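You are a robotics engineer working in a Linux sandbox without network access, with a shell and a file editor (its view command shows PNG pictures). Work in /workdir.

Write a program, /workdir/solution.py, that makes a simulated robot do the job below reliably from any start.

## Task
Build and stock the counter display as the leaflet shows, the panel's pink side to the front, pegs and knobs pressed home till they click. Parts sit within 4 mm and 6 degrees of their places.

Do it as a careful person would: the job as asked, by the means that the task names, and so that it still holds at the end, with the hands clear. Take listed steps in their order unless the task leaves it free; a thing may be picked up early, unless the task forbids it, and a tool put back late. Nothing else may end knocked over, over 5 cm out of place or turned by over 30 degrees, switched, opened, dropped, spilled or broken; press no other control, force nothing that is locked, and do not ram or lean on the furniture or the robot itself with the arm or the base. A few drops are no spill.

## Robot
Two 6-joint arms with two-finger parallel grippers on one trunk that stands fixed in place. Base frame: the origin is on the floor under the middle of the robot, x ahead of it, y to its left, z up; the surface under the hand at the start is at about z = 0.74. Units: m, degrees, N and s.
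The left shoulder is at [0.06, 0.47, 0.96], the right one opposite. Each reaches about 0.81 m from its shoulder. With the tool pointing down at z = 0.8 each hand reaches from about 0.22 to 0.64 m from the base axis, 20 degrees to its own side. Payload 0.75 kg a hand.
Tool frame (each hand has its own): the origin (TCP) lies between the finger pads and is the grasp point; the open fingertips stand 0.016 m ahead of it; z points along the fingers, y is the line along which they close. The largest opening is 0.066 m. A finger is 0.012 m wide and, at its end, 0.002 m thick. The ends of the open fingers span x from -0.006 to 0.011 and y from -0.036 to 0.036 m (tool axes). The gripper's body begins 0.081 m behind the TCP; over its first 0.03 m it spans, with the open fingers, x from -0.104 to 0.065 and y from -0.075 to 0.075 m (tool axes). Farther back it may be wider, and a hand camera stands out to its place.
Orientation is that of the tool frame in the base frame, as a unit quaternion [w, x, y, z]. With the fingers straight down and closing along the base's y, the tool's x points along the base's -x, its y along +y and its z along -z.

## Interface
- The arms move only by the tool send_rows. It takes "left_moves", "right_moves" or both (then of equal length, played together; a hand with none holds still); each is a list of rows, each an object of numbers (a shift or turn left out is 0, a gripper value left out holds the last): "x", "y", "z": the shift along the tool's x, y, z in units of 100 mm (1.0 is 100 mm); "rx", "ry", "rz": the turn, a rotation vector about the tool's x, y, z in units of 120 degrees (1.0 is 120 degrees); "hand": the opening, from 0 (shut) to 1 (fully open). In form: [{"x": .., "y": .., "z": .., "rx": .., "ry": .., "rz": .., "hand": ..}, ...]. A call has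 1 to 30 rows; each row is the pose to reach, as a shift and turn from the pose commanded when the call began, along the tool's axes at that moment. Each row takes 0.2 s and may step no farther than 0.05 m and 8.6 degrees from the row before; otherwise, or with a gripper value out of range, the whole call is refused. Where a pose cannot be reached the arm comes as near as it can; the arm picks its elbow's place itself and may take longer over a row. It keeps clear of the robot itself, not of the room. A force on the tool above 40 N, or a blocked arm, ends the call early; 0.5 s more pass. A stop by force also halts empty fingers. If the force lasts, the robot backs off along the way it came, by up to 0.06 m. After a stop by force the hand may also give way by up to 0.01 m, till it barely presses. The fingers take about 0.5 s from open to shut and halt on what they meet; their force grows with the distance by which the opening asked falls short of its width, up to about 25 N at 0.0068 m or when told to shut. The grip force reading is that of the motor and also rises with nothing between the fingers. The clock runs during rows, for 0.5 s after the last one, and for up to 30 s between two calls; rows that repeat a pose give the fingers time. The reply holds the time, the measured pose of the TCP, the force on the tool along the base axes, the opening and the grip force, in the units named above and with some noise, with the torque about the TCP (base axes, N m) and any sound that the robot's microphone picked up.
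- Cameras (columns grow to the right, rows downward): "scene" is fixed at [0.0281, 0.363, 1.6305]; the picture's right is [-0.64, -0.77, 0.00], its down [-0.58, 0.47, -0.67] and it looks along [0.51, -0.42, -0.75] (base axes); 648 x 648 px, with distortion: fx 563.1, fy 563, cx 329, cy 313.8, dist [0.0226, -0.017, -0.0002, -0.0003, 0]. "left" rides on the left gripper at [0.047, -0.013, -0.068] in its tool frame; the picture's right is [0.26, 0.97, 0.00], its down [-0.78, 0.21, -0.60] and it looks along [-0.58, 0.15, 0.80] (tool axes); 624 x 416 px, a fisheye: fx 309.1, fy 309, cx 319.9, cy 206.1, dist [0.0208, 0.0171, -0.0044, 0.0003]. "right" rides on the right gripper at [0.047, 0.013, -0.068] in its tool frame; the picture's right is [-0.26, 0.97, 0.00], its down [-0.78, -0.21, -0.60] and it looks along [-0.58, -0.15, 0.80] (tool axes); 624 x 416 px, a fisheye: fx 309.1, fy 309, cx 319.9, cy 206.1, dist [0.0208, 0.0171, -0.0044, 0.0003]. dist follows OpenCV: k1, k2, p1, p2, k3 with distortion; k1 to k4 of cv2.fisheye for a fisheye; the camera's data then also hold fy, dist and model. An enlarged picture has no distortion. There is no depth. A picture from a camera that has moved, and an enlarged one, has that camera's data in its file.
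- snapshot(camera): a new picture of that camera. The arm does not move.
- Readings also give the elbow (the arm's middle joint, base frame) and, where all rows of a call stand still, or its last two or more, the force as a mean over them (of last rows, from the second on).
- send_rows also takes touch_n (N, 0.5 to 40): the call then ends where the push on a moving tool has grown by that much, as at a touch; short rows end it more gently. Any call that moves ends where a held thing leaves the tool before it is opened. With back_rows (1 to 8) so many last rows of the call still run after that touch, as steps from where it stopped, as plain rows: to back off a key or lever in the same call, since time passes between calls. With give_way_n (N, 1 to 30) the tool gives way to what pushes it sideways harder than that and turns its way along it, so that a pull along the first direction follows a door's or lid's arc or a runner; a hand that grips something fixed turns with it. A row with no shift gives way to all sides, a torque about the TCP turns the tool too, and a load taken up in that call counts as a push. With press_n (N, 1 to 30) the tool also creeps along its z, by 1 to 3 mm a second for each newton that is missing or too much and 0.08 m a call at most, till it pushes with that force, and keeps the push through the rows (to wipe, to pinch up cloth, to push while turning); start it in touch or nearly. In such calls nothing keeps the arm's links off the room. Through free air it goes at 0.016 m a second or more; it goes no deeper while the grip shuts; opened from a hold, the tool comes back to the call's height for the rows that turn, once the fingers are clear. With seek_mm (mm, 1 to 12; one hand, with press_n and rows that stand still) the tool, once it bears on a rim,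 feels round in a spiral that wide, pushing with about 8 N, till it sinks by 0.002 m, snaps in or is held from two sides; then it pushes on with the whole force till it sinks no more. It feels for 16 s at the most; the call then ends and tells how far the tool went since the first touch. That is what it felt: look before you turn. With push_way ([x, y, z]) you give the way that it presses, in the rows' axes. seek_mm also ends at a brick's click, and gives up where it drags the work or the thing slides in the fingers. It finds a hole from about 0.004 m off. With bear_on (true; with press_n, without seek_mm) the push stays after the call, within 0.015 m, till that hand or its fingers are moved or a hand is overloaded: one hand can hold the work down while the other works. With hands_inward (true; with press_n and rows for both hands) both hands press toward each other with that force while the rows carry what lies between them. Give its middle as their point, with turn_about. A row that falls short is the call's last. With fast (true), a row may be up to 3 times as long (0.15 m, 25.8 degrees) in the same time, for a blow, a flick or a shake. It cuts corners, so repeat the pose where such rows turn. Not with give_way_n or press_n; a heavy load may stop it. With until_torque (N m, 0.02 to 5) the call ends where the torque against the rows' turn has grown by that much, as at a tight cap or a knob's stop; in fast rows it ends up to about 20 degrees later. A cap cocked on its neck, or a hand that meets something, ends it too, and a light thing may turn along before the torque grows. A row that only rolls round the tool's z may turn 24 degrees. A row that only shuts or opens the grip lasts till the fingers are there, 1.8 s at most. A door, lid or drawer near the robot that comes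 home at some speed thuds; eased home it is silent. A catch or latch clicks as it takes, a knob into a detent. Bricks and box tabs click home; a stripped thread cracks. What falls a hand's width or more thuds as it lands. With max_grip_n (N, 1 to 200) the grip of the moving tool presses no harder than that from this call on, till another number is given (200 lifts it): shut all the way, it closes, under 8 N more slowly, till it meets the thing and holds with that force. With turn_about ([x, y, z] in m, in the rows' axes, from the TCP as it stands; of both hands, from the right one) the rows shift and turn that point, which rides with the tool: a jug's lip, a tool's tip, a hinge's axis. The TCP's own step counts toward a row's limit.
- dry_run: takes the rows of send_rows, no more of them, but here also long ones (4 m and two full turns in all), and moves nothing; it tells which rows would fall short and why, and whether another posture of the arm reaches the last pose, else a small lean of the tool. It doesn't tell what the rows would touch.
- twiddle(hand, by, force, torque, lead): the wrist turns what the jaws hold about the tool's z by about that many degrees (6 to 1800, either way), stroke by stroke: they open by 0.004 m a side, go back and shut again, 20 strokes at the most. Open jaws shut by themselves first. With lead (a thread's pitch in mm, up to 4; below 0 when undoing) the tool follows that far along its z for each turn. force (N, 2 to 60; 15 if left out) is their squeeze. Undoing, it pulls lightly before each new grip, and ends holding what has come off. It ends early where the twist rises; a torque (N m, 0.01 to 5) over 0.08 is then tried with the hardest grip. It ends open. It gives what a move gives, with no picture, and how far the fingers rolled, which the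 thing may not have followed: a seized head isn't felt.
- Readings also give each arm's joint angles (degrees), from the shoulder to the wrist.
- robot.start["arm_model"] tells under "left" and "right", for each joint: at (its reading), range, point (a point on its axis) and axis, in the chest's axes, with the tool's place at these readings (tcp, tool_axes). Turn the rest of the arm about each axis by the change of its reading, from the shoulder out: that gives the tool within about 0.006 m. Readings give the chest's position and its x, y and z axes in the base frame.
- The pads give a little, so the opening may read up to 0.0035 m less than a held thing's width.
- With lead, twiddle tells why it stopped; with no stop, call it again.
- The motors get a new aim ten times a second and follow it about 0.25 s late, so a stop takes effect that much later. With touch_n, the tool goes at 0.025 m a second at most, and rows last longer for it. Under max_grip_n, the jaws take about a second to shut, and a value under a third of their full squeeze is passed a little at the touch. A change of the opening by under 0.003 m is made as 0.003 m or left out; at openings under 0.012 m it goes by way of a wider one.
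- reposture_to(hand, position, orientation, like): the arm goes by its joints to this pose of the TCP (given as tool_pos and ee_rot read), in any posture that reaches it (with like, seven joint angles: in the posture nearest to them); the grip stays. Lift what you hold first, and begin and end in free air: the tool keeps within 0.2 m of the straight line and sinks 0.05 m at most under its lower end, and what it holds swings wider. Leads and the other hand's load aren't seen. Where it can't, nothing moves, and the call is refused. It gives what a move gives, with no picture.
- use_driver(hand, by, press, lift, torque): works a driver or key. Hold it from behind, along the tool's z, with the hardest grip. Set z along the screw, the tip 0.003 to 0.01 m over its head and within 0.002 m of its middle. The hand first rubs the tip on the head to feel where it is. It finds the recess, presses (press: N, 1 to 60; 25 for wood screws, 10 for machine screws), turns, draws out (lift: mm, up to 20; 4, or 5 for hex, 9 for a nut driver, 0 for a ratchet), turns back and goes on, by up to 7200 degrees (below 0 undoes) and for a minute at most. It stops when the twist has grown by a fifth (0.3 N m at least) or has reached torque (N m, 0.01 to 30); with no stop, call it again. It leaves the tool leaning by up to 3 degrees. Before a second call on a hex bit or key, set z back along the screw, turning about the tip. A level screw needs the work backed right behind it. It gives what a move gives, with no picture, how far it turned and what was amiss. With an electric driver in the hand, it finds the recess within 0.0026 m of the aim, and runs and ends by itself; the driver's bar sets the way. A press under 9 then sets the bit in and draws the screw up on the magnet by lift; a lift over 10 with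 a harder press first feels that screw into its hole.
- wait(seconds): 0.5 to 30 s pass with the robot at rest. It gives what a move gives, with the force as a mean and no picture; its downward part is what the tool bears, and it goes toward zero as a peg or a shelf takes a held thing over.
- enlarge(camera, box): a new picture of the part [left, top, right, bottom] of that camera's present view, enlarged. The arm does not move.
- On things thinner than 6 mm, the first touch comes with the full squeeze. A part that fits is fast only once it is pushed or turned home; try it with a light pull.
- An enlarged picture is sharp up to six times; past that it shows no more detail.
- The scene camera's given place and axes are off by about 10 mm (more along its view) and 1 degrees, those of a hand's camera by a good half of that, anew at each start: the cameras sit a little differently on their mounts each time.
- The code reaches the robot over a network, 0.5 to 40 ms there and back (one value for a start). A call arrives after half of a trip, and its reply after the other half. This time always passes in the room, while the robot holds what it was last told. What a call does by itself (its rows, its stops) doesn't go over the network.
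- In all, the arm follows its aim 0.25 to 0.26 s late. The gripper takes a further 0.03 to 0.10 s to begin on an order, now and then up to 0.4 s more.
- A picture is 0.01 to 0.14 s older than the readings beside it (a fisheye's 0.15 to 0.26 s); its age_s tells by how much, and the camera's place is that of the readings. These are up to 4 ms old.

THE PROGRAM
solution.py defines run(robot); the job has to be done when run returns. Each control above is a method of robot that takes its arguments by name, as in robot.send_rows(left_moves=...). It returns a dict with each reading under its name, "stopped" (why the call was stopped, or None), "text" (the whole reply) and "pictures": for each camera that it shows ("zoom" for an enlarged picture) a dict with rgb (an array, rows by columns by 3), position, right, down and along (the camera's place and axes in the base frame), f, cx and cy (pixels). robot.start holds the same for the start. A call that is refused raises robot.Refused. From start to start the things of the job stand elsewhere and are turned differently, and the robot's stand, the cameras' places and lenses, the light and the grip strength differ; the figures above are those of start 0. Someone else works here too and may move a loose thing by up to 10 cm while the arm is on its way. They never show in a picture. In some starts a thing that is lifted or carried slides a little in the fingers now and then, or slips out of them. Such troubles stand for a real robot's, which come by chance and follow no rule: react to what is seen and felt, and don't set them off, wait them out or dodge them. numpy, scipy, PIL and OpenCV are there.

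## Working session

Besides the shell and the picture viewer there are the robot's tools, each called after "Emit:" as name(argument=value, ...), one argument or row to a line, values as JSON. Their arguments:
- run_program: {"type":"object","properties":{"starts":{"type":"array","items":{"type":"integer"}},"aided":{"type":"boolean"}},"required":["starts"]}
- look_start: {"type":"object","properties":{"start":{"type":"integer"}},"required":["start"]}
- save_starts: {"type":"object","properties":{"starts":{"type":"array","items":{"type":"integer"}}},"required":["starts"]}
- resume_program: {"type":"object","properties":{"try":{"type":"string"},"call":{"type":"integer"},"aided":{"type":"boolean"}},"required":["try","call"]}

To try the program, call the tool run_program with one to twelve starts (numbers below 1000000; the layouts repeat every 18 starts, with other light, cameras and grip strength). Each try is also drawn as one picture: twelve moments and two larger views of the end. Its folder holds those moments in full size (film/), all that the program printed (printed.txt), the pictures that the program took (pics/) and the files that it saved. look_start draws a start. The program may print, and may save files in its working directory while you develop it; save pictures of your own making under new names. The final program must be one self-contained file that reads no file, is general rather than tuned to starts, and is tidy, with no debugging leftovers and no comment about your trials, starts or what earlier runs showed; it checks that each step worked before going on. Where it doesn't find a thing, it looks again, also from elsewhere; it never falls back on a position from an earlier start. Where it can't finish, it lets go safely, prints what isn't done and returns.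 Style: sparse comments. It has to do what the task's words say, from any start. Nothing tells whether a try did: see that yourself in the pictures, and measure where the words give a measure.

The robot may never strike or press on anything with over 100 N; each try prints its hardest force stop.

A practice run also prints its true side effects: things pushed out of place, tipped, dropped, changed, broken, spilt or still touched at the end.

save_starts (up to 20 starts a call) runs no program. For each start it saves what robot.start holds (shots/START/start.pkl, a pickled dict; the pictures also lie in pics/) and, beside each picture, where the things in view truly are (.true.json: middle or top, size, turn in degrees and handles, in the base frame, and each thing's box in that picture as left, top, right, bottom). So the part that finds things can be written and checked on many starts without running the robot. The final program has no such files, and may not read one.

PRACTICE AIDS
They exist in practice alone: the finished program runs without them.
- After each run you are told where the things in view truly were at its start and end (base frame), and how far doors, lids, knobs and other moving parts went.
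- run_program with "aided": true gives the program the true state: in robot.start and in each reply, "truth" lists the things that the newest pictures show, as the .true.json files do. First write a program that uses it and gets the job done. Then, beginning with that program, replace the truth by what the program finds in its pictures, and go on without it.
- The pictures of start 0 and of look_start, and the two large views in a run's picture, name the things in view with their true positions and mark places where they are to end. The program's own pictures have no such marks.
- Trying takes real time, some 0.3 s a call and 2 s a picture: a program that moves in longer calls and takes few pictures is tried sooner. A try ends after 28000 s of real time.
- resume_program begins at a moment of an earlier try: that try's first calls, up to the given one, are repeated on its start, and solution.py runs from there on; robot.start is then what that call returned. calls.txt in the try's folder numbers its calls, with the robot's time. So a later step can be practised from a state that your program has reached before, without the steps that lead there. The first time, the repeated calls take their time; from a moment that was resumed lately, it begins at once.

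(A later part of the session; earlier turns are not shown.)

```bash
cd /workdir; cat src/03_vision.py src/04_belief.py
```

```text
# ---------------------------------------------------------------- pictures

TABLE_COLOUR = np.array([0.795, 1.0, 0.835])
COLOURS = {  # hue and its half width, then the ranges of saturation and brightness
    "pink": (338, 15, 0.22, 0.85, 0.15, 9), "red": (357, 9, 0.55, 9, 0.15, 9),
    "orange": (21, 11, 0.62, 9, 0.35, 9), "wood": (34, 17, 0.27, 0.70, 0.10, 9),
    "yellow": (50, 11, 0.62, 9, 0.20, 9), "green": (108, 20, 0.42, 9, 0.25, 9),
    "blue": (208, 17, 0.45, 9, 0.15, 9), "purple": (268, 22, 0.38, 9, 0.12, 9),
    "table": (135, 40, 0.10, 0.40, 0.12, 9), "white": (0, 999, -9, 0.13, 0.42, 9),
    "steel": (0, 999, -9, 0.13, 0.22, 9), "black": (0, 999, -9, 0.16, -9, 9), "finger": (0, 999, -9, 9, -9, 0.26)}


def likeness(hsv, colour):
    hue, width, s0, s1, v0, v1 = COLOURS[colour]
    h, s, v = hsv[..., 0], hsv[..., 1], hsv[..., 2]
    margins = ((width - abs((h - hue + 180) % 360 - 180)) / 8, (s - s0) / 0.08, (s1 - s) / 0.08,
               (v - v0) / 0.1, (v1 - v) / 0.1)
    return np.clip(0.5 + np.min(margins, axis=0), 0, 1)


def camera_pose(picture):
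    u, _, v = np.linalg.svd(np.column_stack([picture["right"], picture["down"], picture["along"]]))
    return pose(picture["position"], u @ v)


class View:
    """One picture with its lens; points and rays are in the camera's own axes."""

    def __init__(self, picture, gain=1.0):
        self.rgb = np.minimum(picture["rgb"] * (gain / 255), np.min(gain)).astype(np.float32)
        self.height, self.width = self.rgb.shape[:2]
        self.focal = np.array([picture["f"], picture.get("fy", picture["f"])])
        self.middle = np.array([picture["cx"], picture["cy"]])
        self.fisheye = picture.get("model") == "fisheye"
        self.dist = np.asarray(picture.get("dist", np.zeros(4)), float)
        self.hsv = cv2.cvtColor(cv2.GaussianBlur(self.rgb, (0, 0), 0.8), cv2.COLOR_RGB2HSV)
        self.colour = self.likeness = None

    def reduced(self, factor):
        """The same view with pixels that are larger by the factor."""
        if factor < 1.2:
            return self
        small = copy.copy(self)
        small.rgb = cv2.resize(self.rgb, None, fx=1 / factor, fy=1 / factor, interpolation=cv2.INTER_AREA)
        small.height, small.width = small.rgb.shape[:2]
        small.focal, small.middle = self.focal / factor, (self.middle + 0.5) / factor - 0.5
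        small.hsv, small.colour = cv2.cvtColor(small.rgb, cv2.COLOR_RGB2HSV), None
        return small

    def _bend(self, radius):
        k = self.dist
        if self.fisheye:
            t2 = radius ** 2
            return radius * (1 + t2 * (k[0] + t2 * (k[1] + t2 * (k[2] + t2 * k[3]))))
        r2 = np.minimum(radius ** 2, 2.5)
        return radius * (1 + r2 * (k[0] + r2 * k[1]))

    def project(self, points):
        side = np.maximum(norm(points[..., :2]), 1e-12)
        depth = points[..., 2]
        radius = np.minimum(np.arctan2(side, depth), 1.6) if self.fisheye else side / np.maximum(depth, 1e-4)
        return points[..., :2] * (self._bend(radius) / side)[..., None] * self.focal + self.middle

    def rays(self, pixels):
        flat = (np.asarray(pixels, float) - self.middle) / self.focal
        bent = np.maximum(norm(flat), 1e-12)
        radius = bent
        for _ in range(5):
            radius = radius * bent / self._bend(radius)
        angle = radius if self.fisheye else np.arctan(radius)
        return np.concatenate([flat * (np.sin(angle) / bent)[..., None], np.cos(angle)[..., None]], -1)

    def shows(self, pixels, border=3):
        inside = ((pixels >= border) & (pixels <= [self.width - 1 - border, self.height - 1 - border])).all(-1)
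        return inside & (norm(pixels - self.middle) < 1.08 * self.focal[0]) if self.fisheye else inside

    def like(self, colour):
        if colour != self.colour:
            self.colour, self.likeness = colour, likeness(self.hsv, colour).astype(np.float32)
        return self.likeness

    def layers(self, colour, levels, window):
        """Likeness, its slope and the colour slope's tensor in a window, at blurs that double with the level."""
        image = np.dstack([self.like(colour)[window], np.sqrt(self.rgb[window])])
        for _ in range(levels + 1):
            blurred = cv2.GaussianBlur(image, (0, 0), 1.0)
            gx, gy = (cv2.Sobel(blurred, cv2.CV_32F, *order) * 0.375 for order in ((1, 0), (0, 1)))
            tensor = [np.einsum("ijk,ijk->ij", a[..., 1:], b[..., 1:]) for a, b in ((gx, gx), (gx, gy), (gy, gy))]
            yield np.dstack([cv2.dilate(blurred[..., 0], np.ones((3, 3))), gx[..., 0], gy[..., 0]] + tensor)
            image = cv2.pyrDown(image)

    def sample(self, image, pixels):
        pixels = pixels.astype(np.float32)
        return cv2.remap(image, pixels[..., 0], pixels[..., 1], cv2.INTER_LINEAR, borderMode=cv2.BORDER_REPLICATE)


class Sight:
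    """The edges of a shape that a view should show, if the shape lies at `place` before the camera."""

    def __init__(self, view, shape, place, hidden, most=420):
        self.view, self.shape = view, shape
        eye = inv(place)[:3, 3]
        marks, groups = shape.outline(eye)
        to_eye = unit(eye - marks[:, 0])
        facing = (marks[:, 2:] * to_eye[:, None]).sum(-1) > 0
        pixels = view.project(apply(place, marks[:, 0]))
        keep = np.flatnonzero(facing.any(1) & view.shows(pixels) & (norm(np.cross(marks[:, 1], to_eye)) > 0.15))
        step = 3.0
        while True:
            cells = np.column_stack([groups[keep], pixels[keep] // step])
            keep = keep[np.unique(cells, axis=0, return_index=True)[1]]
            if len(keep) <= 1.5 * most:
                break
            step *= 1.5
        lifted = marks[keep, 0] + 4e-4 * unit(marks[keep, 2] + marks[keep, 3])
        covered = hidden(apply(place, lifted))
        for solid in shape.solids:
            covered |= solid.blocks(lifted, eye)
        keep = keep[~covered]
        self.marks, self.groups, self.border = marks[keep], groups[keep], ~facing[keep].all(1)
        self.index = keep
        self.move(place)

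    def move(self, place):
        """Pixels, outward normals and how the pixels follow a twist of the shape."""
        point, tangent, first, second = self.marks.transpose(1, 0, 2)
        self.pixels = self.view.project(apply(place, point))
        slope = np.stack([self.view.project(apply(place, point + 1e-5 * e)) - self.pixels for e in np.eye(3)], -1) / 1e-5
        self.along = unit((slope @ tangent[..., None])[..., 0])
        self.normals = self.along[:, ::-1] * [1, -1]
        outward = (slope @ (first + second)[..., None])[..., 0]
        self.normals *= np.where((outward * self.normals).sum(1) < 0, -1, 1)[:, None]
        self.follow = np.concatenate([slope, np.cross(point[:, None], slope)], -1)
        self.across = (self.normals[:, None] @ self.follow)[:, 0]

    def search(self, spread):
        """The twist, of those that `spread` allows, that best lays the edges on the picture."""
        values, vectors = np.linalg.eigh(spread)
        root = vectors * np.sqrt(np.maximum(values, 1e-14))
        some = RNG.permutation(len(self.pixels))[:170]
        follow, across = self.follow[some] @ root, self.across[some] @ root
        nx, ny = self.normals[some].T
        weights = np.array([0 * nx, -nx * self.border[some], -ny * self.border[some]], np.float32).T
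        squares = np.array([nx * nx, 2 * nx * ny, ny * ny], np.float32).T
        scatter = 1.3 * np.sqrt((across ** 2).sum(1).mean())
        if scatter < 1.5:
            return np.zeros(6)
        guesses = np.vstack([np.zeros(6), 1.3 * RNG.normal(size=(1400, 6))])
        level = int(np.clip(np.log2(max(scatter, 1) / 2.2), 0, 5))
        low = np.maximum(self.pixels.min(0) - 4 * scatter - 8, 0).astype(int)
        high = (self.pixels.max(0) + 4 * scatter + 8).astype(int)
        pyramid = list(self.view.layers(self.shape.colour, level, np.s_[low[1]:high[1], low[0]:high[0]]))
        for level in [level] + [k for k in range(level, -1, -1) for _ in range(2)]:
            layers = pyramid[level]
            moved = (guesses @ follow.reshape(-1, 6).T).reshape(len(guesses), -1, 2)
            at = np.rint((self.pixels[some] - low + moved) / 2 ** level).astype(int)
            got = layers[np.clip(at[..., 1], 0, layers.shape[0] - 1), np.clip(at[..., 0], 0, layers.shape[1] - 1)]
            sharp = np.maximum((got[..., 3:] * squares).sum(-1), 0)
            sharp *= sharp / (got[..., 3] + got[..., 5] + 1e-6)
            score = 0.7 * np.clip((got[..., :3] * weights).sum(-1), -0.3, 0.8) \
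                + (0.3 + 0.7 * got[..., 0]) * np.sqrt(sharp) / (np.sqrt(sharp) + 0.07)
            best = guesses[np.argsort(0.003 * (guesses ** 2).sum(1) - score.mean(1))[:24]]
            blur = np.linalg.inv(np.eye(6) * 3 + across.T @ across / len(some) * 6 / (1.1 * 2 ** level) ** 2)
            noise = RNG.multivariate_normal(np.zeros(6), blur + 0.15 * np.cov(best.T), 600, method="eigh")
            guesses = np.vstack([best, best[RNG.integers(0, 24, 600)] + noise])
        return root @ best[0]

    def measure(self, reach):
        """For each mark, how far the nearest clear edge lies along its normal, and how clear it is."""
        steps = np.arange(-reach - 1.5, reach + 1.6, 0.5)
        line = self.pixels[:, None] + steps[:, None] * self.normals[:, None]
        colour = np.mean([self.view.sample(self.view.rgb, line + k * self.along[:, None]) for k in (-1.5, 0, 1.5)], 0)
        contrast = norm(colour[:, 4:] - colour[:, :-4]) / (0.25 + colour.mean((1, 2)))[:, None]
        peak = (contrast[:, 1:-1] >= contrast[:, :-2]) & (contrast[:, 1:-1] > contrast[:, 2:])
        steps = steps[3:-3]
        pick = np.argmax(peak * np.sqrt(contrast[:, 1:-1]) * np.exp(-0.5 * (steps / reach) ** 2), axis=1)
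        rows = np.arange(len(pick))
        a, b, c = (contrast[rows, pick + k] for k in range(3))
        found = steps[pick] + 0.25 * np.clip((c - a) / (2 * b - a - c + 1e-9), -1, 1)
        sides = self.pixels[:, None] + (found[:, None] + [-4, -2, 2])[..., None] * self.normals[:, None]
        own = self.view.sample(self.view.like(self.shape.colour), sides)
        own = np.maximum(own[:, :2].max(1), own[:, 2] * ~self.border)
        return found, peak[rows, pick] * np.clip((b - 0.035) / 0.09, 0, 1) * (0.25 + 0.75 * own)


def match(view, shape, place, spread, hidden):
    """Fits a shape to a view. Gives the evidence on its twist (matrix, vector), the share of its
    edges that the picture bears out, and their number."""
    sight = Sight(view, shape, place, hidden)
    if len(sight.pixels) < 12:
        return None
    twist = sight.search(spread)
    sight = Sight(view, shape, place @ nudge(twist), hidden)
    if len(sight.pixels) < 12:
        return None
    _, group, counts = np.unique(sight.groups, return_inverse=True, return_counts=True)
    variance = (0.35 ** 2 + (0.1 * MM * norm(sight.across[:, :3])) ** 2) * (1 + counts[group] / 4)
    halo = 0.0  # bright things look a little larger
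    for reach, scale in ((4, 2.0), (3, 1.2), (2, 0.8), (2, 0.6)):
        found, clear = sight.measure(reach)
        rows = np.column_stack([sight.across, sight.border])
        wanted = found + sight.across @ twist
        for _ in range(3):
            miss = wanted - rows @ np.r_[twist, halo]
            weight = clear / (1 + (miss / scale) ** 2) ** 1.5 / variance
            h, g = rows.T @ (rows * weight[:, None]), rows.T @ (weight * wanted)
            h[6, 6] += 1 / 0.3 ** 2
            info, pull = h[:6, :6] - np.outer(h[6, :6], h[6, :6]) / h[6, 6], g[:6] - h[6, :6] * g[6] / h[6, 6]
            twist = spread @ np.linalg.solve(np.eye(6) + info @ spread, pull)
            halo = (g[6] - h[6, :6] @ twist) / h[6, 6]
        sight.move(place @ nudge(twist))
    good = np.minimum(2 * clear, 1) * (abs(miss) < 1.2)
    sight.good = good
    return info, pull, good.mean(), good.sum(), twist, sight


# ---------------------------------------------------------------- what is believed

class Belief:
    """One Gaussian over small corrections to every uncertain pose and joint."""

    def __init__(self, size=216):
        self.cov = np.zeros((size, size))
        self.members = []

    def enrol(self, member, count):
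        first = self.members[-1].slot.stop if self.members else 0
        self.members.append(member)
        return slice(first, first + count)

    def reset(self, slot, cov):
        self.cov[slot], self.cov[:, slot] = 0, 0
        self.cov[slot, slot] = cov

    def rewrite(self, slot, rows):
        self.cov[slot] = rows @ self.cov
        self.cov[:, slot] = self.cov @ rows.T

    def learn(self, rows, info, pull, floor):
        shared = self.cov @ rows.T
        gain = shared @ np.linalg.inv(np.eye(len(rows)) + info @ (rows @ shared + floor))
        self.cov -= gain @ info @ shared.T
        self.cov = (self.cov + self.cov.T) / 2
        step = gain @ pull
        for member in self.members:
            member.correct(step[member.slot])

    def save(self):
        return self.cov.copy(), [(member, dict(vars(member))) for member in self.members]

    def restore(self, saved):
        self.cov = saved[0].copy()
        for member, state in saved[1]:
            vars(member).update(state)


class Body:
    """An uncertain pose, given in the room or in another body."""

    def __init__(self, belief, name, shape=None):
        self.belief, self.name, self.shape = belief, name, shape
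        self.slot = belief.enrol(self, 6)
        self.parent, self.local, self.known = None, np.eye(4), False
        self.beads = shape.beads() if shape else None

    @property
    def pose(self):
        return self.parent.pose @ self.local if self.parent else self.local

    @property
    def position(self):
        return self.pose[:3, 3]

    def correct(self, step):
        if step.any():
            self.local = self.local @ nudge(step)

    def slope(self):
        """How this body's twist in the room follows the belief's corrections."""
        rows = self.parent.slope() if self.parent else np.zeros((6, len(self.belief.cov)))
        rows[:, self.slot] += adjoint(self.pose)
        return rows

    def slope_from(self, other):
        return adjoint(inv(self.pose)) @ (self.slope() - (other.slope() if other else 0))

    def put(self, place, cov, parent=None, about=None):
        """Starts afresh at a pose in the room; cov is given in the frame `about`."""
        self.parent, self.known = parent, True
        self.local = inv(parent.pose) @ place if parent else place
        self.belief.reset(self.slot, 0)
        self.loosen(cov, about)

    def loosen(self, cov, about=None):
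        carry = np.eye(6) if about is None else adjoint(inv(self.pose) @ about)
        self.belief.cov[self.slot, self.slot] += carry @ cov @ carry.T

    def attach(self, parent):
        place = self.pose
        self.belief.rewrite(self.slot, self.slope_from(parent))
        self.parent, self.local = parent, inv(parent.pose) @ place if parent else place

    def doubt(self, other, point=(0, 0, 0)):
        """The covariance of a point of this body against another body, in the room's axes."""
        rows = self.pose[:3, :3] @ (adjoint(inv(pose(point))) @ self.slope_from(other))[:3]
        return rows @ self.belief.cov @ rows.T
```

```bash
cd /workdir; cat src/05_arm.py src/06_motion.py
```

```text
# ---------------------------------------------------------------- an arm

UPPER, FOREARM, HAND = np.array([0.05955, 0, 0.3]), 0.3, 0.2
LIMITS = np.array([[-170, -100, 12, -165, 10, -170], [170, 68, 170, 165, 122, 170]]) * DEG
SAG = np.array([0, 1.44, 0.7, 5, 3.2, 5]) * DEG
FRICTION = np.array([0.13, 0.47, 0.35, 0.15, 0.2, 0.18]) * DEG
LOAD_FRICTION = np.array([0, 0.66, 0.1, 0, 0, 0]) * DEG
STIFFNESS = np.array([200, 200, 400, 56, 88, 56])
WANDER = variances(0.5, 0.12)
OPENING = 0.066
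FINGER = finger_beads()


def leeway(q):
    """How far joints are from their limits, and from folding the gripper against the forearm."""
    folded = np.maximum(103 * DEG - q[..., 4], 100 * DEG - abs(q[..., 5]))
    return np.minimum(np.minimum(q - LIMITS[0], LIMITS[1] - q).min(-1), folded)


class Arm:
    """Kinematics and their errors. Joint angles are the motors' own unless they are called true."""

    def __init__(self, belief, side, start):
        self.belief, self.side, self.sign = belief, side, 1 if side == "left" else -1
        self.mirror = np.array([self.sign, 1, 1, self.sign, 1, self.sign])
        self.shoulder = np.add(start["arm_model"][side]["point"][1], start["chest position"])
        self.slot = belief.enrol(self, 15)
        self.errors = np.zeros(15)  # each joint's offset, its give under weight, and the shoulder's shift
        belief.reset(self.slot, np.diag(np.r_[np.array([0.9, 0.4, 0.4, 3, 1.5, 3, 0, 0.3, 0.5, 4, 4, 4]) * DEG,
                                              [5 * MM] * 3] ** 2))
        self.palm = palm_beads(self.sign)
        self.load = None
        self.read(start)
        self.command, self.drift = self.flange(self.joints), np.zeros(6)
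        self.calls = np.inf  # since the commanded pose was last known for sure
        self.tool, self.camera = Body(belief, side + " tool"), Body(belief, side)
        self.tool.put(self.pose, WANDER, self)
        self.mount = inv(self.command) @ camera_pose(start["pictures"][side])
        self.camera.put(self.tool.pose @ self.mount, variances(np.array([3.2, 3.2, 6.5]), 0.35), self.tool)

    def read(self, reply):
        w, x, y, z = reply[self.side + "_ee_rot"]
        reading = pose(reply[self.side + "_tool_pos"], Rotation.from_quat([x, y, z, w]).as_matrix())
        angles = np.delete(reply[self.side + "_joint angles"], 2) * DEG * self.mirror
        reading[:3, :3] = between(reading, self.flange(angles), [0.4])[0, :3, :3]
        self.joints = self.refine(angles, reading)
        self.width = reply[self.side + "_grip_width"]
        self.force = np.array(reply.get(self.side + "_mean force", reply[self.side + "_wrist_force"]))

    def refine(self, joints, reading):
        """The joints near the given ones that lead to a pose that was read."""
        for _ in range(2):
            now = self.flange(joints)
            miss = np.r_[(reading - now)[:3, 3], rotvec(reading[:3, :3] @ now[:3, :3].T)]
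            slope = self.jacobian(joints)
            joints = joints + np.linalg.solve(slope.T @ slope + 1e-5 * np.eye(6), slope.T @ miss)
        return joints

    def chain(self, q):
        """The points and directions of the six axes, and the tool's pose."""
        r1 = spin(2, -q[..., 0])
        r2 = r1 @ spin(1, q[..., 1])
        r3 = r2 @ spin(1, q[..., 2])
        r5 = r3 @ spin(2, -q[..., 3]) @ spin(1, q[..., 4])
        elbow = self.shoulder + r2 @ UPPER
        wrist = elbow + FOREARM * r3[..., 2]
        shoulder = np.broadcast_to(self.shoulder, elbow.shape)
        points = np.stack([shoulder, shoulder, elbow, wrist, wrist, wrist], -2)
        axes = np.stack([-r1[..., 2], r1[..., 1], r1[..., 1], -r3[..., 2], r5[..., 1], -r5[..., 2]], -2)
        return points, axes, pose(wrist + HAND * r5[..., 2], r5 @ spin(2, -q[..., 5]))

    def flange(self, q):
        return self.chain(q)[2]

    def jacobian(self, q, point=None):
        points, axes, tool = self.chain(q)
        return np.vstack([np.cross(axes, (tool[:3, 3] if point is None else point) - points).T, axes.T])

    def weight(self, q):
        """The torque of the arm's own weight about each joint, in a measure of its own."""
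        points, axes, tool = self.chain(q)
        masses = (points[..., 2, :], 1.0, 2), (points[..., 3, :], 0.7, 5), (apply(tool, (-0.012, 0, -0.12)), 1.0, 6)
        return sum(mass * (np.arange(6) < n) * (axes * np.cross(at[..., None, :] - points, -Z)).sum(-1)
                   for at, mass, n in masses)

    def true(self, q):
        return q + self.errors[:6] + self.errors[6:12] * self.weight(q)

    @property
    def pose(self):
        return shifted(self.flange(self.true(self.joints)), self.errors[12:])

    def slope(self):
        rows = np.zeros((6, len(self.belief.cov)))
        turns = self.jacobian(self.true(self.joints), -self.errors[12:])
        rows[:, self.slot] = np.hstack([turns, turns * self.weight(self.joints), np.eye(6, 3)])
        return rows

    def correct(self, step):
        self.errors = self.errors + step

    def wander(self, since):
        """Lets the part of the tool's error that no joint explains change with the way gone."""
        keep = np.exp(-abs(self.joints - since).sum() / 1.2)
        self.belief.rewrite(self.tool.slot, keep * np.eye(len(self.belief.cov))[self.tool.slot])
        self.tool.local = nudge(keep * offset(np.eye(4), self.tool.local))
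        self.tool.loosen((1 - keep ** 2) * WANDER)

    def tool_at(self, q):
        return shifted(self.flange(self.true(q)), self.errors[12:]) @ self.tool.local

    def solve(self, goal):
        """The joints that bring the tool to its true poses, and the slack (reachable if positive)."""
        goal = goal @ inv(self.tool.local)
        way = goal[..., :3, 3] - HAND * goal[..., :3, 2] - self.shoulder - self.errors[12:]
        upper, crank, span = norm(UPPER), np.arctan2(UPPER[0], UPPER[2]), norm(way)
        bend = np.arccos(np.clip((span ** 2 - upper ** 2 - FOREARM ** 2) / (2 * upper * FOREARM), -1, 1))
        q1, q3 = -bearing(way), bend + crank
        q2 = np.arctan2(norm(way[..., :2]), way[..., 2]) - crank \
            - np.arctan2(FOREARM * np.sin(bend), upper + FOREARM * np.cos(bend))
        r = spin(1, -q2 - q3) @ spin(2, q1) @ goal[..., :3, :3]
        true = np.stack([q1, q2, q3, -bearing(r[..., :2, 2]), np.arccos(np.clip(r[..., 2, 2], -1, 1)),
                         -np.arctan2(r[..., 2, 1], -r[..., 2, 0])], -1)
        q = 2 * true - self.true(true)
        return q, np.minimum(leeway(q), (upper + FOREARM - 0.002 - span) / 0.06)

    def play(self, q):
        return FRICTION + LOAD_FRICTION * abs(self.weight(q))

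    def rest(self, q):
        """The command under which the joints stay at q without leaning on their friction."""
        return q - SAG * self.weight(q) + self.drift

    def give(self, q, force):
        """What the command has to add for the tool to push with a force, and a torque if one follows it."""
        return self.jacobian(q)[:len(force)].T @ force / STIFFNESS

    def hand_beads(self, width):
        finger = FINGER + [0, width / 2, 0, 0]
        return np.vstack([finger, finger * [1, -1, 1, 1], self.palm])

    def beads(self, q, width=None, load=None):
        """Centres and radii of spheres that fill the arm and, if given, spheres that ride on the tool."""
        points, _, tool = self.chain(self.true(q))
        hand = self.hand_beads(self.width if width is None else width)
        hand = hand if load is None else np.vstack([hand, load])
        shoulder, elbow, wrist = (points[..., k:k + 1, :] for k in (1, 2, 3))
        links = [shoulder + np.linspace(0, 1, 5)[:, None] * (elbow - shoulder),
                 elbow + np.linspace(0.12, 0.9, 8)[:, None] * (wrist - elbow)]
        centres = np.concatenate(links + [apply(tool @ self.tool.local, hand[:, :3])], -2)
        return centres + self.errors[12:], np.r_[0.07, 0.06, 0.06, 0.065, 0.05, [0.038] * 8, hand[:, 3]]

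    def load_beads(self):
        if self.load:
            return np.column_stack([apply(self.load.local, self.load.beads[:, :3]), self.load.beads[:, 3]])

# ---------------------------------------------------------------- moving

EFFORT = np.array([0.55, 0.5, 0.4, 0.2, 0.22, 0.14])  # metres of way that a radian of each joint counts for
MARGIN = 0.022
PLATFORM_X, PLATFORM_Z = 0.185, 0.84


def eased(length):
    """Shares of a way that is `length` full steps long, slow at both ends."""
    steps = np.r_[0.5, np.ones(max(0, int(np.ceil(length - 1.45)))), 0.6, 0.27, 0.1]
    return np.cumsum(steps) / steps.sum()


def strides(poses, step, turn_step):
    """The length of each move between poses, in steps of the given sizes."""
    turns = norm(rotvec(np.swapaxes(poses[:-1, :3, :3], 1, 2) @ poses[1:, :3, :3]))
    return np.maximum(norm(np.diff(poses[:, :3, 3], axis=0)) / step, turns / turn_step)


class Mover:
    """Drives the arms and keeps them off what is known of the room."""

    def __init__(self, robot):
        self.robot = robot
        self.belief = Belief()
        self.left, self.right = self.arms = [Arm(self.belief, side, robot.start) for side in ("left", "right")]
        self.things, self.fixtures = [], []
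        self.heard = ""

    def other(self, arm):
        return self.right if arm is self.left else self.left

    # ------------------------------------------------------------ clearance

    def obstacles(self, skip=()):
        return [(body.shape, body.pose) for body in self.things + self.fixtures if body.known and body not in skip]

    def gaps(self, centres, radii, skip=(), arm=None, most=0.05, floor=TABLE):
        """For each set of spheres, its smallest gap to the room and to the given arm."""
        points = centres.reshape(-1, 3)
        sizes = np.broadcast_to(radii, centres.shape[:-1]).ravel()
        x, y, z = points.T
        gap = np.minimum(np.minimum(z - floor, np.maximum(x - PLATFORM_X, z - PLATFORM_Z)) - sizes, most)

        def within(low, high):
            near = np.flatnonzero((z < high[2] + sizes + most) & (z > low[2] - sizes - most))
            reach = (sizes[near] + most)[:, None]
            return near[((points[near] > low - reach) & (points[near] < high + reach)).all(1)]

        for shape, place in self.obstacles(skip):
            corners = apply(place, np.vstack([solid.corners for solid in shape.solids]))
            near = within(corners.min(0), corners.max(0))
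            if len(near):
                gap[near] = np.minimum(gap[near], shape.distance(apply(inv(place), points[near])) - sizes[near])
        if arm:
            theirs, their_radii = arm.beads(arm.joints)
            for part in np.array_split(np.arange(len(theirs)), [5, 13]):
                reach = their_radii[part, None]
                near = within((theirs[part] - reach).min(0), (theirs[part] + reach).max(0))
                if len(near):
                    apart = (cdist(points[near], theirs[part]) - their_radii[part]).min(1)
                    gap[near] = np.minimum(gap[near], apart - sizes[near] - 0.008)
        return gap.reshape(centres.shape[:-1]).min(-1)

    def clearance(self, arm, q, width=None, load=None, skip=(), alone=False):
        centres, radii = arm.beads(q, width, load)
        return self.gaps(centres, radii, [*skip, arm.load], None if alone else self.other(arm))

    def route(self, arm, goal, skip=()):
        """Corner points of a free way in joint space."""
        ends = np.array([arm.joints, goal])
        load = arm.load_beads()
        room = self.clearance(arm, ends, None, load, skip)
        tools = arm.tool_at(ends)

        def free(a, b):
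            q = np.linspace(a, b, int(norm((b - a) * EFFORT) / 0.012) + 2)
            gone = cdist(arm.tool_at(q)[:, :3, 3], tools[:, :3, 3])
            needed = np.minimum((room - 0.002 + 0.25 * gone).min(1), MARGIN)
            return (leeway(q) > min(0, leeway(ends).min() - 0.01)).all() and \
                (self.clearance(arm, q, None, load, skip) >= needed).all()

        if free(*ends):
            return [goal]
        for count in (50, 200, 500):
            moved = [shifted(tool, up * Z - back * tool[:3, 2] + inward * unit((arm.shoulder - tool[:3, 3]) * [1, 1, 0]))
                     for tool in tools for up, back, inward in grid((0, 0.03, 0.08, 0.16), (0, 0.05), (0, 0.08))[1:]]
            q, slack = arm.solve(np.array(moved))
            drawn = ends[0] + RNG.uniform(-0.1, 1.1, (8 * count, 6)) * (ends[1] - ends[0])
            drawn += RNG.normal(size=drawn.shape) * [0.25, 0.35, 0.35, 0.3, 0.35, 0.4] - [0, 0.2, 0, 0, 0, 0]
            drawn = np.vstack([q[slack > 0], drawn[leeway(drawn) > 0][:3 * count]])
            nodes = np.vstack([ends, drawn[self.clearance(arm, drawn, None, load, skip) > MARGIN][:count + 30]])
            costs = cdist(nodes * EFFORT, nodes * EFFORT) + 0.04
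            costs[0, 1] = costs[1, 0] = np.inf
            tried = set()
            while len(tried) < count:
                lengths, before = dijkstra(costs, indices=0, return_predecessors=True)
                if np.isinf(lengths[1]):
                    break
                way = [1]
                while way[0]:
                    way.insert(0, before[way[0]])
                for a, b in zip(way, way[1:]):
                    if (a, b) not in tried:
                        tried.add((a, b))
                        if not free(nodes[a], nodes[b]):
                            costs[a, b] = costs[b, a] = np.inf
                            break
                else:
                    return list(nodes[way[1:]])
        raise Trouble(f"no free way for the {arm.side} arm")

    # ------------------------------------------------------------ commands

    def take(self, reply):
        for arm in self.arms:
            before = arm.joints
            arm.read(reply)
            arm.wander(before)
        self.heard += reply["text"]

    def send(self, arm, commands, hand=None, **options):
        """Plays joint commands as rows. Returns whether they all ran."""
        poses = [arm.command]
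        for goal in arm.flange(np.array(commands)):
            n = int(strides(np.array([poses[-1], goal]), 0.049, 8.4 * DEG)[0]) + 1
            poses += list(between(poses[-1], goal, np.arange(1, n + 1) / n))
        while len(poses) > 1:
            twists = np.array([offset(poses[0], goal) for goal in poses[1:31]])
            twists = twists[:np.argmax(np.r_[norm(twists[:, 3:]) > 160 * DEG, True])]
            rows = [dict(zip(("x", "y", "z", "rx", "ry", "rz"), map(float, np.r_[t[:3] * 10, t[3:] / (120 * DEG)])))
                    for t in twists]
            if hand is not None:
                rows[0]["hand"] = float(np.clip(hand / OPENING, 0, 1))
            reply = self.robot.send_rows(**{arm.side + "_moves": rows}, **options)
            self.take(reply)
            poses = poses[len(rows):]
            arm.command, arm.calls = poses[0], arm.calls + 1
            if reply["stopped"] or any(words in reply["text"] for words in ("stopped in row", "out of reach")):
                arm.command, arm.calls = arm.flange(arm.rest(arm.joints)), np.inf
                return False
        return True

    def follow(self, arm, path, force=None, hand=None, rest=False):
        """Leads the joints along a path, ahead of their sag and friction."""
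        path = np.array(path)
        start, way = arm.joints, np.zeros(6)
        commands = []
        forces = np.broadcast_to(np.zeros(3) if force is None else force, (len(path), np.shape(force)[-1] if np.ndim(force) else 3))
        for before, q, push in zip([start, *path], path, forces):
            way = np.where(abs(q - before) > 2e-5, np.sign(q - before), way)
            commands.append(arm.rest(q) + way * arm.play(q) + arm.give(q, push))
        done = self.send(arm, commands + commands[-1:] + [arm.rest(path[-1])] * rest, hand)
        if done and force is None:
            moved = abs(path[-1] - path[max(-len(path), -5)]) > 0.8 * DEG
            arm.drift = arm.drift + 0.4 * moved * np.clip(path[-1] - arm.joints, -0.6 * DEG, 0.6 * DEG)
        return done

    def resume(self, arm):
        """Makes the commanded pose known again."""
        goal = arm.flange(arm.rest(arm.joints) - arm.drift)
        x, y, z, w = Rotation.from_matrix(goal[:3, :3]).as_quat()
        try:
            self.take(self.robot.reposture_to(hand=arm.side, position=goal[:3, 3].tolist(), orientation=[w, x, y, z],
                                              like=np.insert(arm.joints * arm.mirror / DEG, 2, 0).tolist()))
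        except self.robot.Refused:
            return
        arm.command, arm.drift, arm.calls = goal, np.zeros(6), 0

    def travel(self, arm, goal, skip=(), pace=1.0, hand=None):
        """Goes round the obstacles to a pose or to joint angles."""
        if arm.calls > 15:
            self.resume(arm)
        if np.ndim(goal) == 2:
            goal, slack = arm.solve(goal)
            if slack < -0.03:
                raise Trouble(f"out of the {arm.side} arm's reach")
        path = [arm.joints]
        for corner in self.route(arm, goal, skip):
            poses = arm.flange(np.linspace(path[-1], corner, 20))
            length = max(19 * strides(poses, 0.043, 7.5 * DEG).max(), abs(corner - path[-1]).max() / (9 * DEG))
            path += list(path[-1] + eased(length / pace)[:, None] * (corner - path[-1]))
        if not self.follow(arm, path[1:], hand=hand, rest=True):
            raise Trouble(f"the {arm.side} arm was stopped on its way")

    def line(self, arm, goal, step=0.012, force=None):
        """Moves the tool straight to a true pose, with a force behind it if one is given."""
        start = arm.tool.pose
        length = strides(np.array([start, goal]), step, min(step / 0.18, 7 * DEG))[0]
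        path, slack = arm.solve(between(start, goal, eased(length)))
        if slack[-1] < -0.12:
            raise Trouble(f"out of the {arm.side} arm's reach")
        return self.follow(arm, path, force)

    def settle(self, arm, goal, point=(0, 0, 0), tolerance=0.6 * MM, lean=0.7 * DEG, tries=8, loose=None):
        """Corrects the tool till a point of it is where `goal` has it; along `loose` it matters less."""
        stretch = np.eye(3) - (0 if loose is None else 0.7 * np.outer(loose, loose))
        for _ in range(tries):
            q, now = arm.joints, arm.tool.pose
            miss, tilt = stretch @ (apply(goal, point) - apply(now, point)), rotvec(goal[:3, :3] @ now[:3, :3].T)
            if norm(miss) < tolerance and norm(tilt) < lean:
                return True
            slope = arm.jacobian(arm.true(q), apply(now, point) - arm.errors[12:])
            weight = 0.6 * tolerance / lean
            rows = np.vstack([stretch @ slope[:3], weight * slope[3:]])
            wish = np.r_[miss, weight * tilt * (norm(tilt) > 0.6 * lean)]
            step = np.linalg.solve(rows.T @ rows + np.diag([1e-5, 1e-3, 1e-5, 2e-3, 2e-3, 1e-4]), rows.T @ wish)
            step *= abs(step) * norm(rows.T) > 0.25 * tolerance
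            held = arm.refine(q, arm.command) - arm.rest(q)
            edge = np.sign(step) * arm.play(q)
            held = np.where((edge - held) * step > 0, held + 0.85 * (edge - held), held)
            if not self.send(arm, [arm.rest(q) + held + step] * 2):
                break
        return False

    def grip(self, arm, width, force=None):
        options = {} if force is None else {"max_grip_n": force}
        self.send(arm, [arm.refine(arm.joints, arm.command)], width, **options)

    def relax(self, arm):
        """Takes the push off the tool."""
        self.send(arm, [arm.rest(arm.joints)] * 2)

    def park(self, arm):
        self.travel(arm, aim((0.27, 0.45 * arm.sign, 1.07), 0, 5 * DEG))
```

```bash
cd /workdir; cat src/07_looking.py src/08_finding.py
```

```text
# ---------------------------------------------------------------- looking

FLOOR = variances(0.12, 0.08)
CELL = 0.004
MAP_X, MAP_Y = np.arange(0.16, 0.86, CELL), np.arange(-0.62, 0.56, CELL)


class Shot:
    """A view, with its camera and the arms as they stood."""

    def __init__(self, view, camera, arms):
        self.view, self.camera = view, camera
        self.stance = [(arm.joints, arm.width) for arm in arms]


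def shadowed(points, eyes, centres, radii):
    """Whether any of the spheres lies between each point and its eye."""
    eyes = np.broadcast_to(eyes, points.shape)
    way, length = unit(points - eyes), norm(points - eyes)[:, None]
    reach = way @ centres.T - (way * eyes).sum(1)[:, None]
    along = np.clip(reach, 0, length)
    return (cdist(eyes, centres, "sqeuclidean") - 2 * along * reach + along ** 2 < radii ** 2).any(1)


class Watcher(Mover):
    """Takes pictures and lets the belief learn from them."""

    def __init__(self, robot):
        super().__init__(robot)
        pictures = robot.start["pictures"]
        self.scene = Body(self.belief, "scene")
        self.scene.put(camera_pose(pictures["scene"]), variances(np.array([8, 8, 16]), 0.8))
        self.lenses = {name: View(picture) for name, picture in pictures.items()}
        self.gains = {name: 1.0 for name in pictures}

    def owner(self, camera):
        return next((arm for arm in self.arms if arm.camera is camera), None)

    def picture(self, camera, target=None, radius=None):
        """A new picture, enlarged round a point of the room if one is given."""
        lens, zoom = self.lenses[camera.name], None
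        if target is not None:
            seen = apply(inv(camera.pose), target)
            half = max(lens.width / 12, lens.focal[0] * radius / norm(seen))
            if half < 0.42 * lens.height:
                middle = np.clip(lens.project(seen), half, [lens.width - half, lens.height - half])
                zoom = [int(v) for v in (*(middle - half), *(middle + half))]
        reply = self.robot.enlarge(camera=camera.name, box=zoom) if zoom else self.robot.snapshot(camera=camera.name)
        picture = next(iter(reply["pictures"].values()))
        arm = self.owner(camera)
        if arm:
            arm.joints = arm.refine(arm.joints, camera_pose(picture) @ inv(arm.mount))
        return picture

    def shoot(self, camera, target=None, radius=None):
        return Shot(View(self.picture(camera, target, radius), self.gains[camera.name]), camera, self.arms)

    def balance(self, camera, pictures):
        """Sets a camera's colour gains so that the table has its usual colour."""
        colours = []
        for picture in pictures:
            view = View(picture)
            pixels = view.project(apply(inv(camera_pose(picture)), grid(MAP_X[20:130:2], MAP_Y[40:250:2], [TABLE])))
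            column, row = pixels[view.shows(pixels)].astype(int).T
            seen = view.rgb[row, column]
            colours.append(seen[(seen[:, 1] > 1.04 * seen[:, 0]) & (seen[:, 1] > 0.27) & (seen[:, 1] < 0.93)])
        colours = np.concatenate(colours)
        if len(colours) > 50:
            tint = TABLE_COLOUR / np.median(colours / colours[:, 1:2], 0)
            self.gains[camera.name] = tint * 0.55 / np.median(colours[:, 1])

    def recall(self, stance):
        for arm, (joints, width) in zip(self.arms, stance):
            before, arm.joints, arm.width = arm.joints, joints, width
            arm.wander(before)

    def blinds(self, camera):
        """The robot's spheres that can stand before a camera."""
        spheres = []
        for arm in self.arms:
            centres, radii = arm.beads(arm.joints)
            part = slice(13, 13 + 2 * len(FINGER)) if arm.camera is camera else slice(None)
            spheres.append(np.column_stack([centres, radii + 0.0008])[part])
        return np.vstack(spheres)

    def covered(self, points, eyes, spheres, skip=()):
        hidden = shadowed(points, eyes, spheres[:, :3], spheres[:, 3]) | (points[:, 2] < TABLE - 0.002)
        for shape, place in self.obstacles(skip):
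            back = inv(place)
            for solid in shape.solids:
                hidden |= solid.blocks(apply(back, points), apply(back, eyes))
        return hidden

    def study(self, shot, body, least=0.5):
        """Fits a body to a shot; learns from it if the picture bears out enough of the body's edges.
        Returns that share and the number of those edge points, or None if the body is out of sight."""
        camera = shot.camera.pose
        rows, spheres = body.slope_from(shot.camera), self.blinds(shot.camera)
        distance = max(0.05, body.shape.distance(apply(inv(body.pose), camera[None, :3, 3]))[0])
        view = shot.view.reduced(body.shape.roughness * shot.view.focal[0] / distance)
        blur = 0.5 * distance / view.focal[0] / MM
        floor = FLOOR + variances(blur, blur * MM / body.shape.radius() / DEG)
        found = match(view, body.shape, inv(camera) @ body.pose, rows @ self.belief.cov @ rows.T + floor,
                      lambda points: self.covered(apply(camera, points), camera[:3, 3], spheres, [body]))
        if found is None:
            return None
        if found[2] >= least:
            self.belief.learn(rows, found[0], found[1], floor)
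        return found[2], found[3]

    def look(self, camera, bodies, target=None, radius=None):
        shot = self.shoot(camera, target, radius)
        return [self.study(shot, body) for body in bodies if body.known]

    def calibrate(self, arm, shot):
        """Finds where a hand's camera sits, from its view of the fingers."""
        arm.tool.shape = fingers_shape(arm.width)
        rows = arm.tool.slope_from(arm.camera)
        found = match(shot.view, arm.tool.shape, inv(arm.camera.local), rows @ self.belief.cov @ rows.T + FLOOR,
                      lambda points: np.zeros(len(points), bool))
        if found and found[2] > 0.75:
            self.belief.learn(rows, found[0], found[1], FLOOR / 4)
            return True
        return False

    def vantage(self, arm, points, rate, near=0.13, far=0.28, skip=()):
        """Joints from which an arm's camera sees the points; rate scores the directions towards it."""
        points = np.reshape(points, (-1, 3))
        count = 6000
        ways, reach = unit(RNG.normal(size=(count, 3)) + 0.4 * Z), RNG.uniform(near, far, count)
        eyes = points.mean(0) + ways * reach[:, None]
        gaze = frame(arm.camera.local[:3, 3], (-0.36, 0.12 * arm.sign, 0.92), Y)
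        q, slack = arm.solve(frame(eyes, -ways, RNG.normal(size=(count, 3))) @ inv(gaze))
        score = rate(ways) - 2.0 * reach - 0.5 * norm((q - arm.joints) * EFFORT)
        order = np.argsort(-score)
        order = order[(slack[order] > 0.08) & np.isfinite(score[order])][:400]
        other = self.other(arm)
        spheres = np.column_stack(other.beads(other.joints))
        ends = (points + 0.004 * ways[order, None]).reshape(-1, 3)
        hidden = self.covered(ends, np.repeat(eyes[order], len(points), 0), spheres, skip).reshape(-1, len(points)).mean(1)
        room = self.clearance(arm, q[order], None, arm.load_beads())
        score = np.where(room > MARGIN, score[order] - 3 * hidden, -np.inf)
        if not len(order) or np.isinf(score.max()):
            raise Trouble(f"the {arm.side} hand finds no place to look from")
        return q[order[score.argmax()]]

    # ------------------------------------------------------------ searching

    def chart(self, shots, colour, *heights):
        """How well the shots agree that each place of the table has a colour at all the given heights."""
        total, count = np.zeros((2, len(heights), len(MAP_X), len(MAP_Y)), np.float32)
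        for k, height in enumerate(heights):
            for shot in shots:
                view = shot.view
                pixels = view.project(apply(inv(shot.place), grid(MAP_X, MAP_Y, [height]))).reshape(len(MAP_X), -1, 2)
                weight = view.shows(pixels) * view.sample(shot.clear, pixels)
                total[k] += weight * np.log(0.1 + 0.9 * view.sample(view.like(colour), pixels))
                count[k] += weight
        agreed = (np.exp(total / np.maximum(count, 1e-6)) - 0.1) / 0.9
        return (np.clip(agreed, 0, 1) * np.clip(count - 0.5, 0, 1)).prod(0) ** (1 / len(heights))

    def frame_shots(self, shots):
        """Notes for each shot where its camera was, and where the robot did not hide the room."""
        now = Shot(None, None, self.arms).stance
        for shot in shots:
            self.recall(shot.stance)
            shot.place, shot.clear = shot.camera.pose, np.ones(shot.view.rgb.shape[:2], np.float32)
            spheres = self.blinds(shot.camera)
            centres = apply(inv(shot.place), spheres[:, :3])
            rims = centres[:, None] + (1.15 * spheres[:, 3] + 0.002)[:, None, None] * \
                np.array([ring_of(unit(centre), 10) for centre in centres])
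            for rim in shot.view.project(rims[(rims[..., 2] > 0.002).all(1)]):
                cv2.fillConvexPoly(shot.clear, np.clip(rim, -9999, 9999).astype(np.int32), 0)
        self.recall(now)


def spots(chart, length, width=None, rim=8.0, most=1, row=(0,)):
    """The best places (score, x, y, yaw) on a chart for a rectangle, for several of them side by side
    in a row, or for a disc if it has no width."""
    half = int((length / 2 + max(row) + 2 * rim) * MM / CELL)
    points = grid(*[np.arange(-half, half + 1)] * 2) * CELL / MM
    yaws = np.arange(0, 180, min(15.0, 450 / (length / 2 + max(row)))) * DEG if width else np.zeros(1)
    scores = []
    for yaw in yaws:
        turned = points @ spin(2, yaw)[:2, :2]
        outside = np.min([(abs(turned - [0, side]) - [length / 2, width / 2]).max(1) for side in row], 0) \
            if width else norm(points) - length / 2
        inner, outer = np.clip(0.5 - outside / 4, 0, 1), (outside > rim / 2) & (outside < 1.5 * rim)
        kernel = (inner / inner.sum() - outer / outer.sum()).reshape(2 * half + 1, -1).astype(np.float32)
        scores.append(cv2.filter2D(chart, -1, kernel, borderType=cv2.BORDER_CONSTANT))
    best, turned = np.max(scores, 0), yaws[np.argmax(scores, 0)]
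    found = []
    for _ in range(most):
        i, j = np.unravel_index(best.argmax(), best.shape)
        found.append((best[i, j], MAP_X[i], MAP_Y[j], turned[i, j]))
        cv2.circle(best, (int(j), int(i)), int(max(20, 0.6 * (width or length)) * MM / CELL), -1, -1)
    return found

# ---------------------------------------------------------------- finding the parts

SURVEY = np.array([[10, 23, 61, -2, 102, -70], [52, 20, 54, -26, 103, -56], [35, 26, 55, 25, 103, 20],
                   [37, 35, 34, 24, 100, 64], [42, 25, 55, 4, 76, 121]]) * DEG
CARD_ORDER = ("red", "yellow", "blue", "purple")  # left to right, as on the leaflet
TUB_ORDER = ("black", "orange", "green")


def standing(x, y, z, yaw):
    return pose((x, y, z), spin(2, yaw))


def facing(x, y, yaw):
    """Of yaw and its opposite, the one that turns a thing's front to the robot."""
    return yaw + np.pi * (heading(yaw + np.pi / 2) @ (x, y, 0) < 0)


def level(shift, yaw, lean=0.1, height=0.2):
    """The covariance of a thing that stands on a known surface."""
    return variances(np.array([shift, shift, height]), np.array([lean, lean, yaw]))


class Finder(Watcher):
    """Finds the parts on the table."""

    def __init__(self, robot):
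        super().__init__(robot)

        def part(name, shape):
            self.things.append(Body(self.belief, name, shape))
            return self.things[-1]

        self.base, self.panel, self.header = (part(name, shape()) for name, shape in (
            ("base", base_shape), ("panel", panel_shape), ("header", header_shape)))
        self.posts = [part("post", post_shape()) for _ in range(2)]
        self.pegs = [part("peg", peg_shape()) for _ in range(4)]
        self.cards = [part(colour + " card", card_shape(colour)) for colour in CARD_ORDER]
        self.knobs = [part("knob", knob_shape()) for _ in range(2)]
        self.tubs = [part(colour + " tub", tub_shape(colour)) for colour in TUB_ORDER]
        self.rest_noted = False

    def review(self, body, shots, least=0.5):
        """Fits a body to earlier shots. Returns how many edge points bear it out, and what share they are."""
        now, good, total = Shot(None, None, self.arms).stance, 0.0, 1e-6
        for shot in shots:
            self.recall(shot.stance)
            found = self.study(shot, body, least)
            if found:
                good, total = good + found[1] * (found[0] >= least), total + found[1] / max(found[0], 0.05)
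        self.recall(now)
        return good, good / total

    def identify(self, bodies, guesses, cov, shots, least=0.5):
        """Keeps the guess at the bodies' poses that the shots bear out best, if any is good enough."""
        before = self.belief.save()
        best = (0.0, before)
        for guess in guesses:
            for body, place in zip(bodies, guess):
                body.put(place, cov)
            ahead = sorted(shots, key=lambda shot: -apply(inv(shot.place), guess[0][:3, 3])[2] /
                           norm(shot.place[:3, 3] - guess[0][:3, 3]) ** 1.5)
            good, share = np.mean([self.review(body, ahead, least) for body in bodies], 0)
            if good * share > best[0] and share > 0.7 * least:
                best = (good * share, self.belief.save())
            self.belief.restore(before)
        self.belief.restore(best[1])
        return best[0] > 0

    def vacant(self, height, margin=0.004):
        """The places of a chart that nothing known takes up."""
        points = grid(MAP_X, MAP_Y, [height])[:, None]
        return (self.gaps(points, 0.0) > margin).reshape(len(MAP_X), -1)

    def fix(self, name, shape, place, beside):
        """Notes a fixture, whose place is as well known as that of a part beside it."""
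        body = Body(self.belief, name, shape)
        body.put(standing(*place[:2, 3], TABLE, bearing(place[:3, 0])), np.zeros((6, 6)), beside)
        body.attach(None)
        self.fixtures.append(body)

    def find_base(self, shots):
        height = TABLE + BASE_HEIGHT * MM
        for _, x, y, yaw in spots(self.chart(shots, "white", height), 330, 150, 20, 3):
            if self.identify([self.base], [[standing(x, y, height, yaw + half)] for half in (0, np.pi)],
                             level(20, 5), shots, 0.65):
                return

    def find_sheets(self, shots):
        _, x, y, yaw = spots(self.chart(shots, "pink", 0.80, 0.865), 273, 30, 16)[0]
        if self.identify([self.panel], [[standing(x, y, 0.875, facing(x, y, yaw))]], level(10, 2, 2.0, 1.5), shots):
            foot = self.panel.pose @ pose(-PANEL_HEIGHT * MM * Z)
            beside = standing(*apply(foot, -0.048 * Y)[:2], 0.794, bearing(foot[:3, 0]))
            if self.identify([self.header], [[beside]], level(5, 1, 2.0, 1.5), shots, 0.4):
                self.fix("rack", rack_shape(146, 39, 18), self.header.pose @ pose(0.026 * Y), self.header)

    def find_posts(self, shots):
        ends = np.array(spots(self.chart(shots, "wood", 0.84, 0.89, 0.94), 22, most=2))[:, 1:3]
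        yaw = bearing(ends[1] - ends[0]) + np.pi / 2
        guesses = [[standing(x, y, 0.955, yaw + half) @ pose(-4 * MM * X) for x, y in ends] for half in (0, np.pi)]
        if self.identify(self.posts, guesses, level(4, 4, 0.7, 1.0), shots):
            self.fix("rack", rack_shape(56, 21, 30), standing(*ends.mean(0), 0, yaw + np.pi / 2), self.posts[0])

    def find_cards(self, shots):
        found = np.array([spots(self.chart(shots, card.shape.colour, 0.775, 0.815), 48, 8)[0] for card in self.cards])
        middle, square = found[:, 1:3].mean(0), cv2.minAreaRect(found[:, 1:3].astype(np.float32))[2] * DEG
        yaw = max((square, square + np.pi / 2), key=lambda yaw: np.cos(2 * (found[:, 3] - yaw)).sum())
        yaw = facing(*middle, yaw)
        if self.identify(self.cards, [[standing(x, y, 0.8105, yaw) for _, x, y, _ in found]], level(2, 2, 1.5, 1.0), shots):
            self.fix("rack", rack_shape(76, 46, 13), standing(*middle, 0, yaw), self.cards[0])

    def find_pegs(self, shots):
        chart = self.chart(shots, "steel", 0.761) * self.vacant(0.765, 0.01)
        row = np.array([-69, -23, 23, 69])
        _, x, y, yaw = spots(chart, 52, 10, row=row)[0]
        places = (x, y, 0.7605) + row[:, None] * MM * heading(yaw + np.pi / 2)
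        guesses = [[frame(place, heading(yaw + half), Z) @ pose(0.023 * Z) for place in places] for half in (0, np.pi)]
        if self.identify(self.pegs, guesses, variances(np.array([2.5, 0.7, 3]), np.array([1.5, 3, 0])), shots):
            self.fix("rack", rack_shape(84, 13, 16), standing(x, y, 0, yaw + np.pi / 2), self.pegs[0])

    def find_rest(self, shots):
        """Notes the low rack that may be empty, and the leaflet."""
        self.rest_noted = True
        score, x, y, yaw = spots(self.chart(shots, "wood", 0.748) * self.vacant(0.747, 0.006), 88, 32)[0]
        if score > 0.35:
            self.fix("rack", rack_shape(45, 16, 8), standing(x, y, 0, yaw), self.base)
        paper = cv2.blur(self.chart(shots, "white", 0.745) * self.vacant(0.765, 0.02), (3, 3)) > 0.45
        outlines = cv2.findContours(paper.astype(np.uint8), cv2.RETR_EXTERNAL, cv2.CHAIN_APPROX_SIMPLE)[0]
        if outlines:
            hull = cv2.approxPolyDP(cv2.convexHull(max(outlines, key=cv2.contourArea)), 2, True)[:, 0]
            hull = np.column_stack([MAP_X[hull[:, 1]], MAP_Y[hull[:, 0]]])
            a, b = max(zip(hull, np.roll(hull, 1, 0)),
                       key=lambda ends: np.ptp(ends, 0)[1] * (np.mean(ends, 0)[0] < hull[:, 0].max() - 0.02))
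            half = norm(b - a) / 2 / MM + 10
            board = [(u, v, z) for u in (-half, half + 80) for v, z in ((0, 0), (80, 300), (200, 0))]
            middle = (a + b) / 2
            self.fix("leaflet", Shape("white").block(board, False),
                     standing(*middle, 0, facing(*middle, bearing(b - a))), self.base)

    def find_knob(self, knob, shots):
        chart = self.chart(shots, "pink", 0.755) * self.vacant(0.76)
        for score, x, y, _ in spots(chart, 26, most=3):
            if score > 0.2 and self.identify([knob], [[pose((x, y, 0.754))]], variances(3, 0), shots):
                return

    def find_tub(self, tub, shots):
        chart = self.chart(shots, tub.shape.colour, 0.782) * self.vacant(0.77)
        for score, x, y, _ in spots(chart, 42, most=4):
            if score > 0.08 and self.identify([tub], [[pose((x, y, 0.782))]], level(3, 0, 0.3, 0.5), shots):
                return

    def find_all(self, shots):
        searches = [([self.base], self.find_base), ([self.panel, self.header], self.find_sheets),
                    (self.posts, self.find_posts), (self.cards, self.find_cards), (self.pegs, self.find_pegs)]
        for bodies, find in searches:
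            if not all(body.known for body in bodies):
                self.frame_shots(shots)
                find(shots)
        if len(self.fixtures) == 4 and not self.rest_noted:
            self.find_rest(shots)
        for bodies, find in ((self.tubs, self.find_tub), (self.knobs, self.find_knob)):
            for body in bodies:
                if not body.known:
                    find(body, shots)

    def survey(self):
        """Looks over the whole table with both hands, and again from other places for what is missing."""
        shots = []
        for attempt in range(3):
            pictures = []
            for arm in self.arms:
                self.park(self.other(arm))
                for joints in SURVEY:
                    joints = (joints + attempt * RNG.uniform(-1, 1, 6) * [0.12, 0, 0, 0.15, 0, 0.3]) * arm.mirror
                    raised = joints - np.arange(attempt, 12)[:, None] * (0, 0.05, 0, 0, 0, 0)
                    self.travel(arm, raised[np.argmax(self.clearance(arm, raised, OPENING) > MARGIN)], hand=OPENING)
                    pictures.append((arm, self.picture(arm.camera), Shot(None, arm.camera, self.arms)))
                self.balance(arm.camera, [picture for owner, picture, _ in pictures if owner is arm])
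            self.park(self.right)
            for arm, picture, shot in pictures:
                shot.view, arm.width = View(picture, self.gains[arm.side]), shot.stance[arm is self.right][1]
                self.calibrate(arm, shot)
                shots.append(shot)
            self.find_all(shots)
            if all(body.known for body in self.things):
                return
        raise Trouble("not found: " + ", ".join(body.name for body in self.things if not body.known))

    def search(self, body):
        """Looks for a part round the place where it was last, then over the whole table."""
        last, body.known, body.parent = np.r_[body.position[:2], TABLE + 0.02], False, None
        arm = self.left if last[1] > -0.05 else self.right
        self.park(self.other(arm))
        shots = []
        for side in unit(heading(bearing(arm.shoulder - last) + np.array([0, 1.4, -1.4, 2.6])) + 1.5 * Z):
            self.travel(arm, self.vantage(arm, last, lambda ways: 6 * ways @ side, 0.2, 0.32), hand=OPENING)
            shots.append(self.shoot(arm.camera))
            if len(shots) > 2:
                self.frame_shots(shots)
                self.find_all(shots)
            if body.known:
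                return
        self.survey()
```

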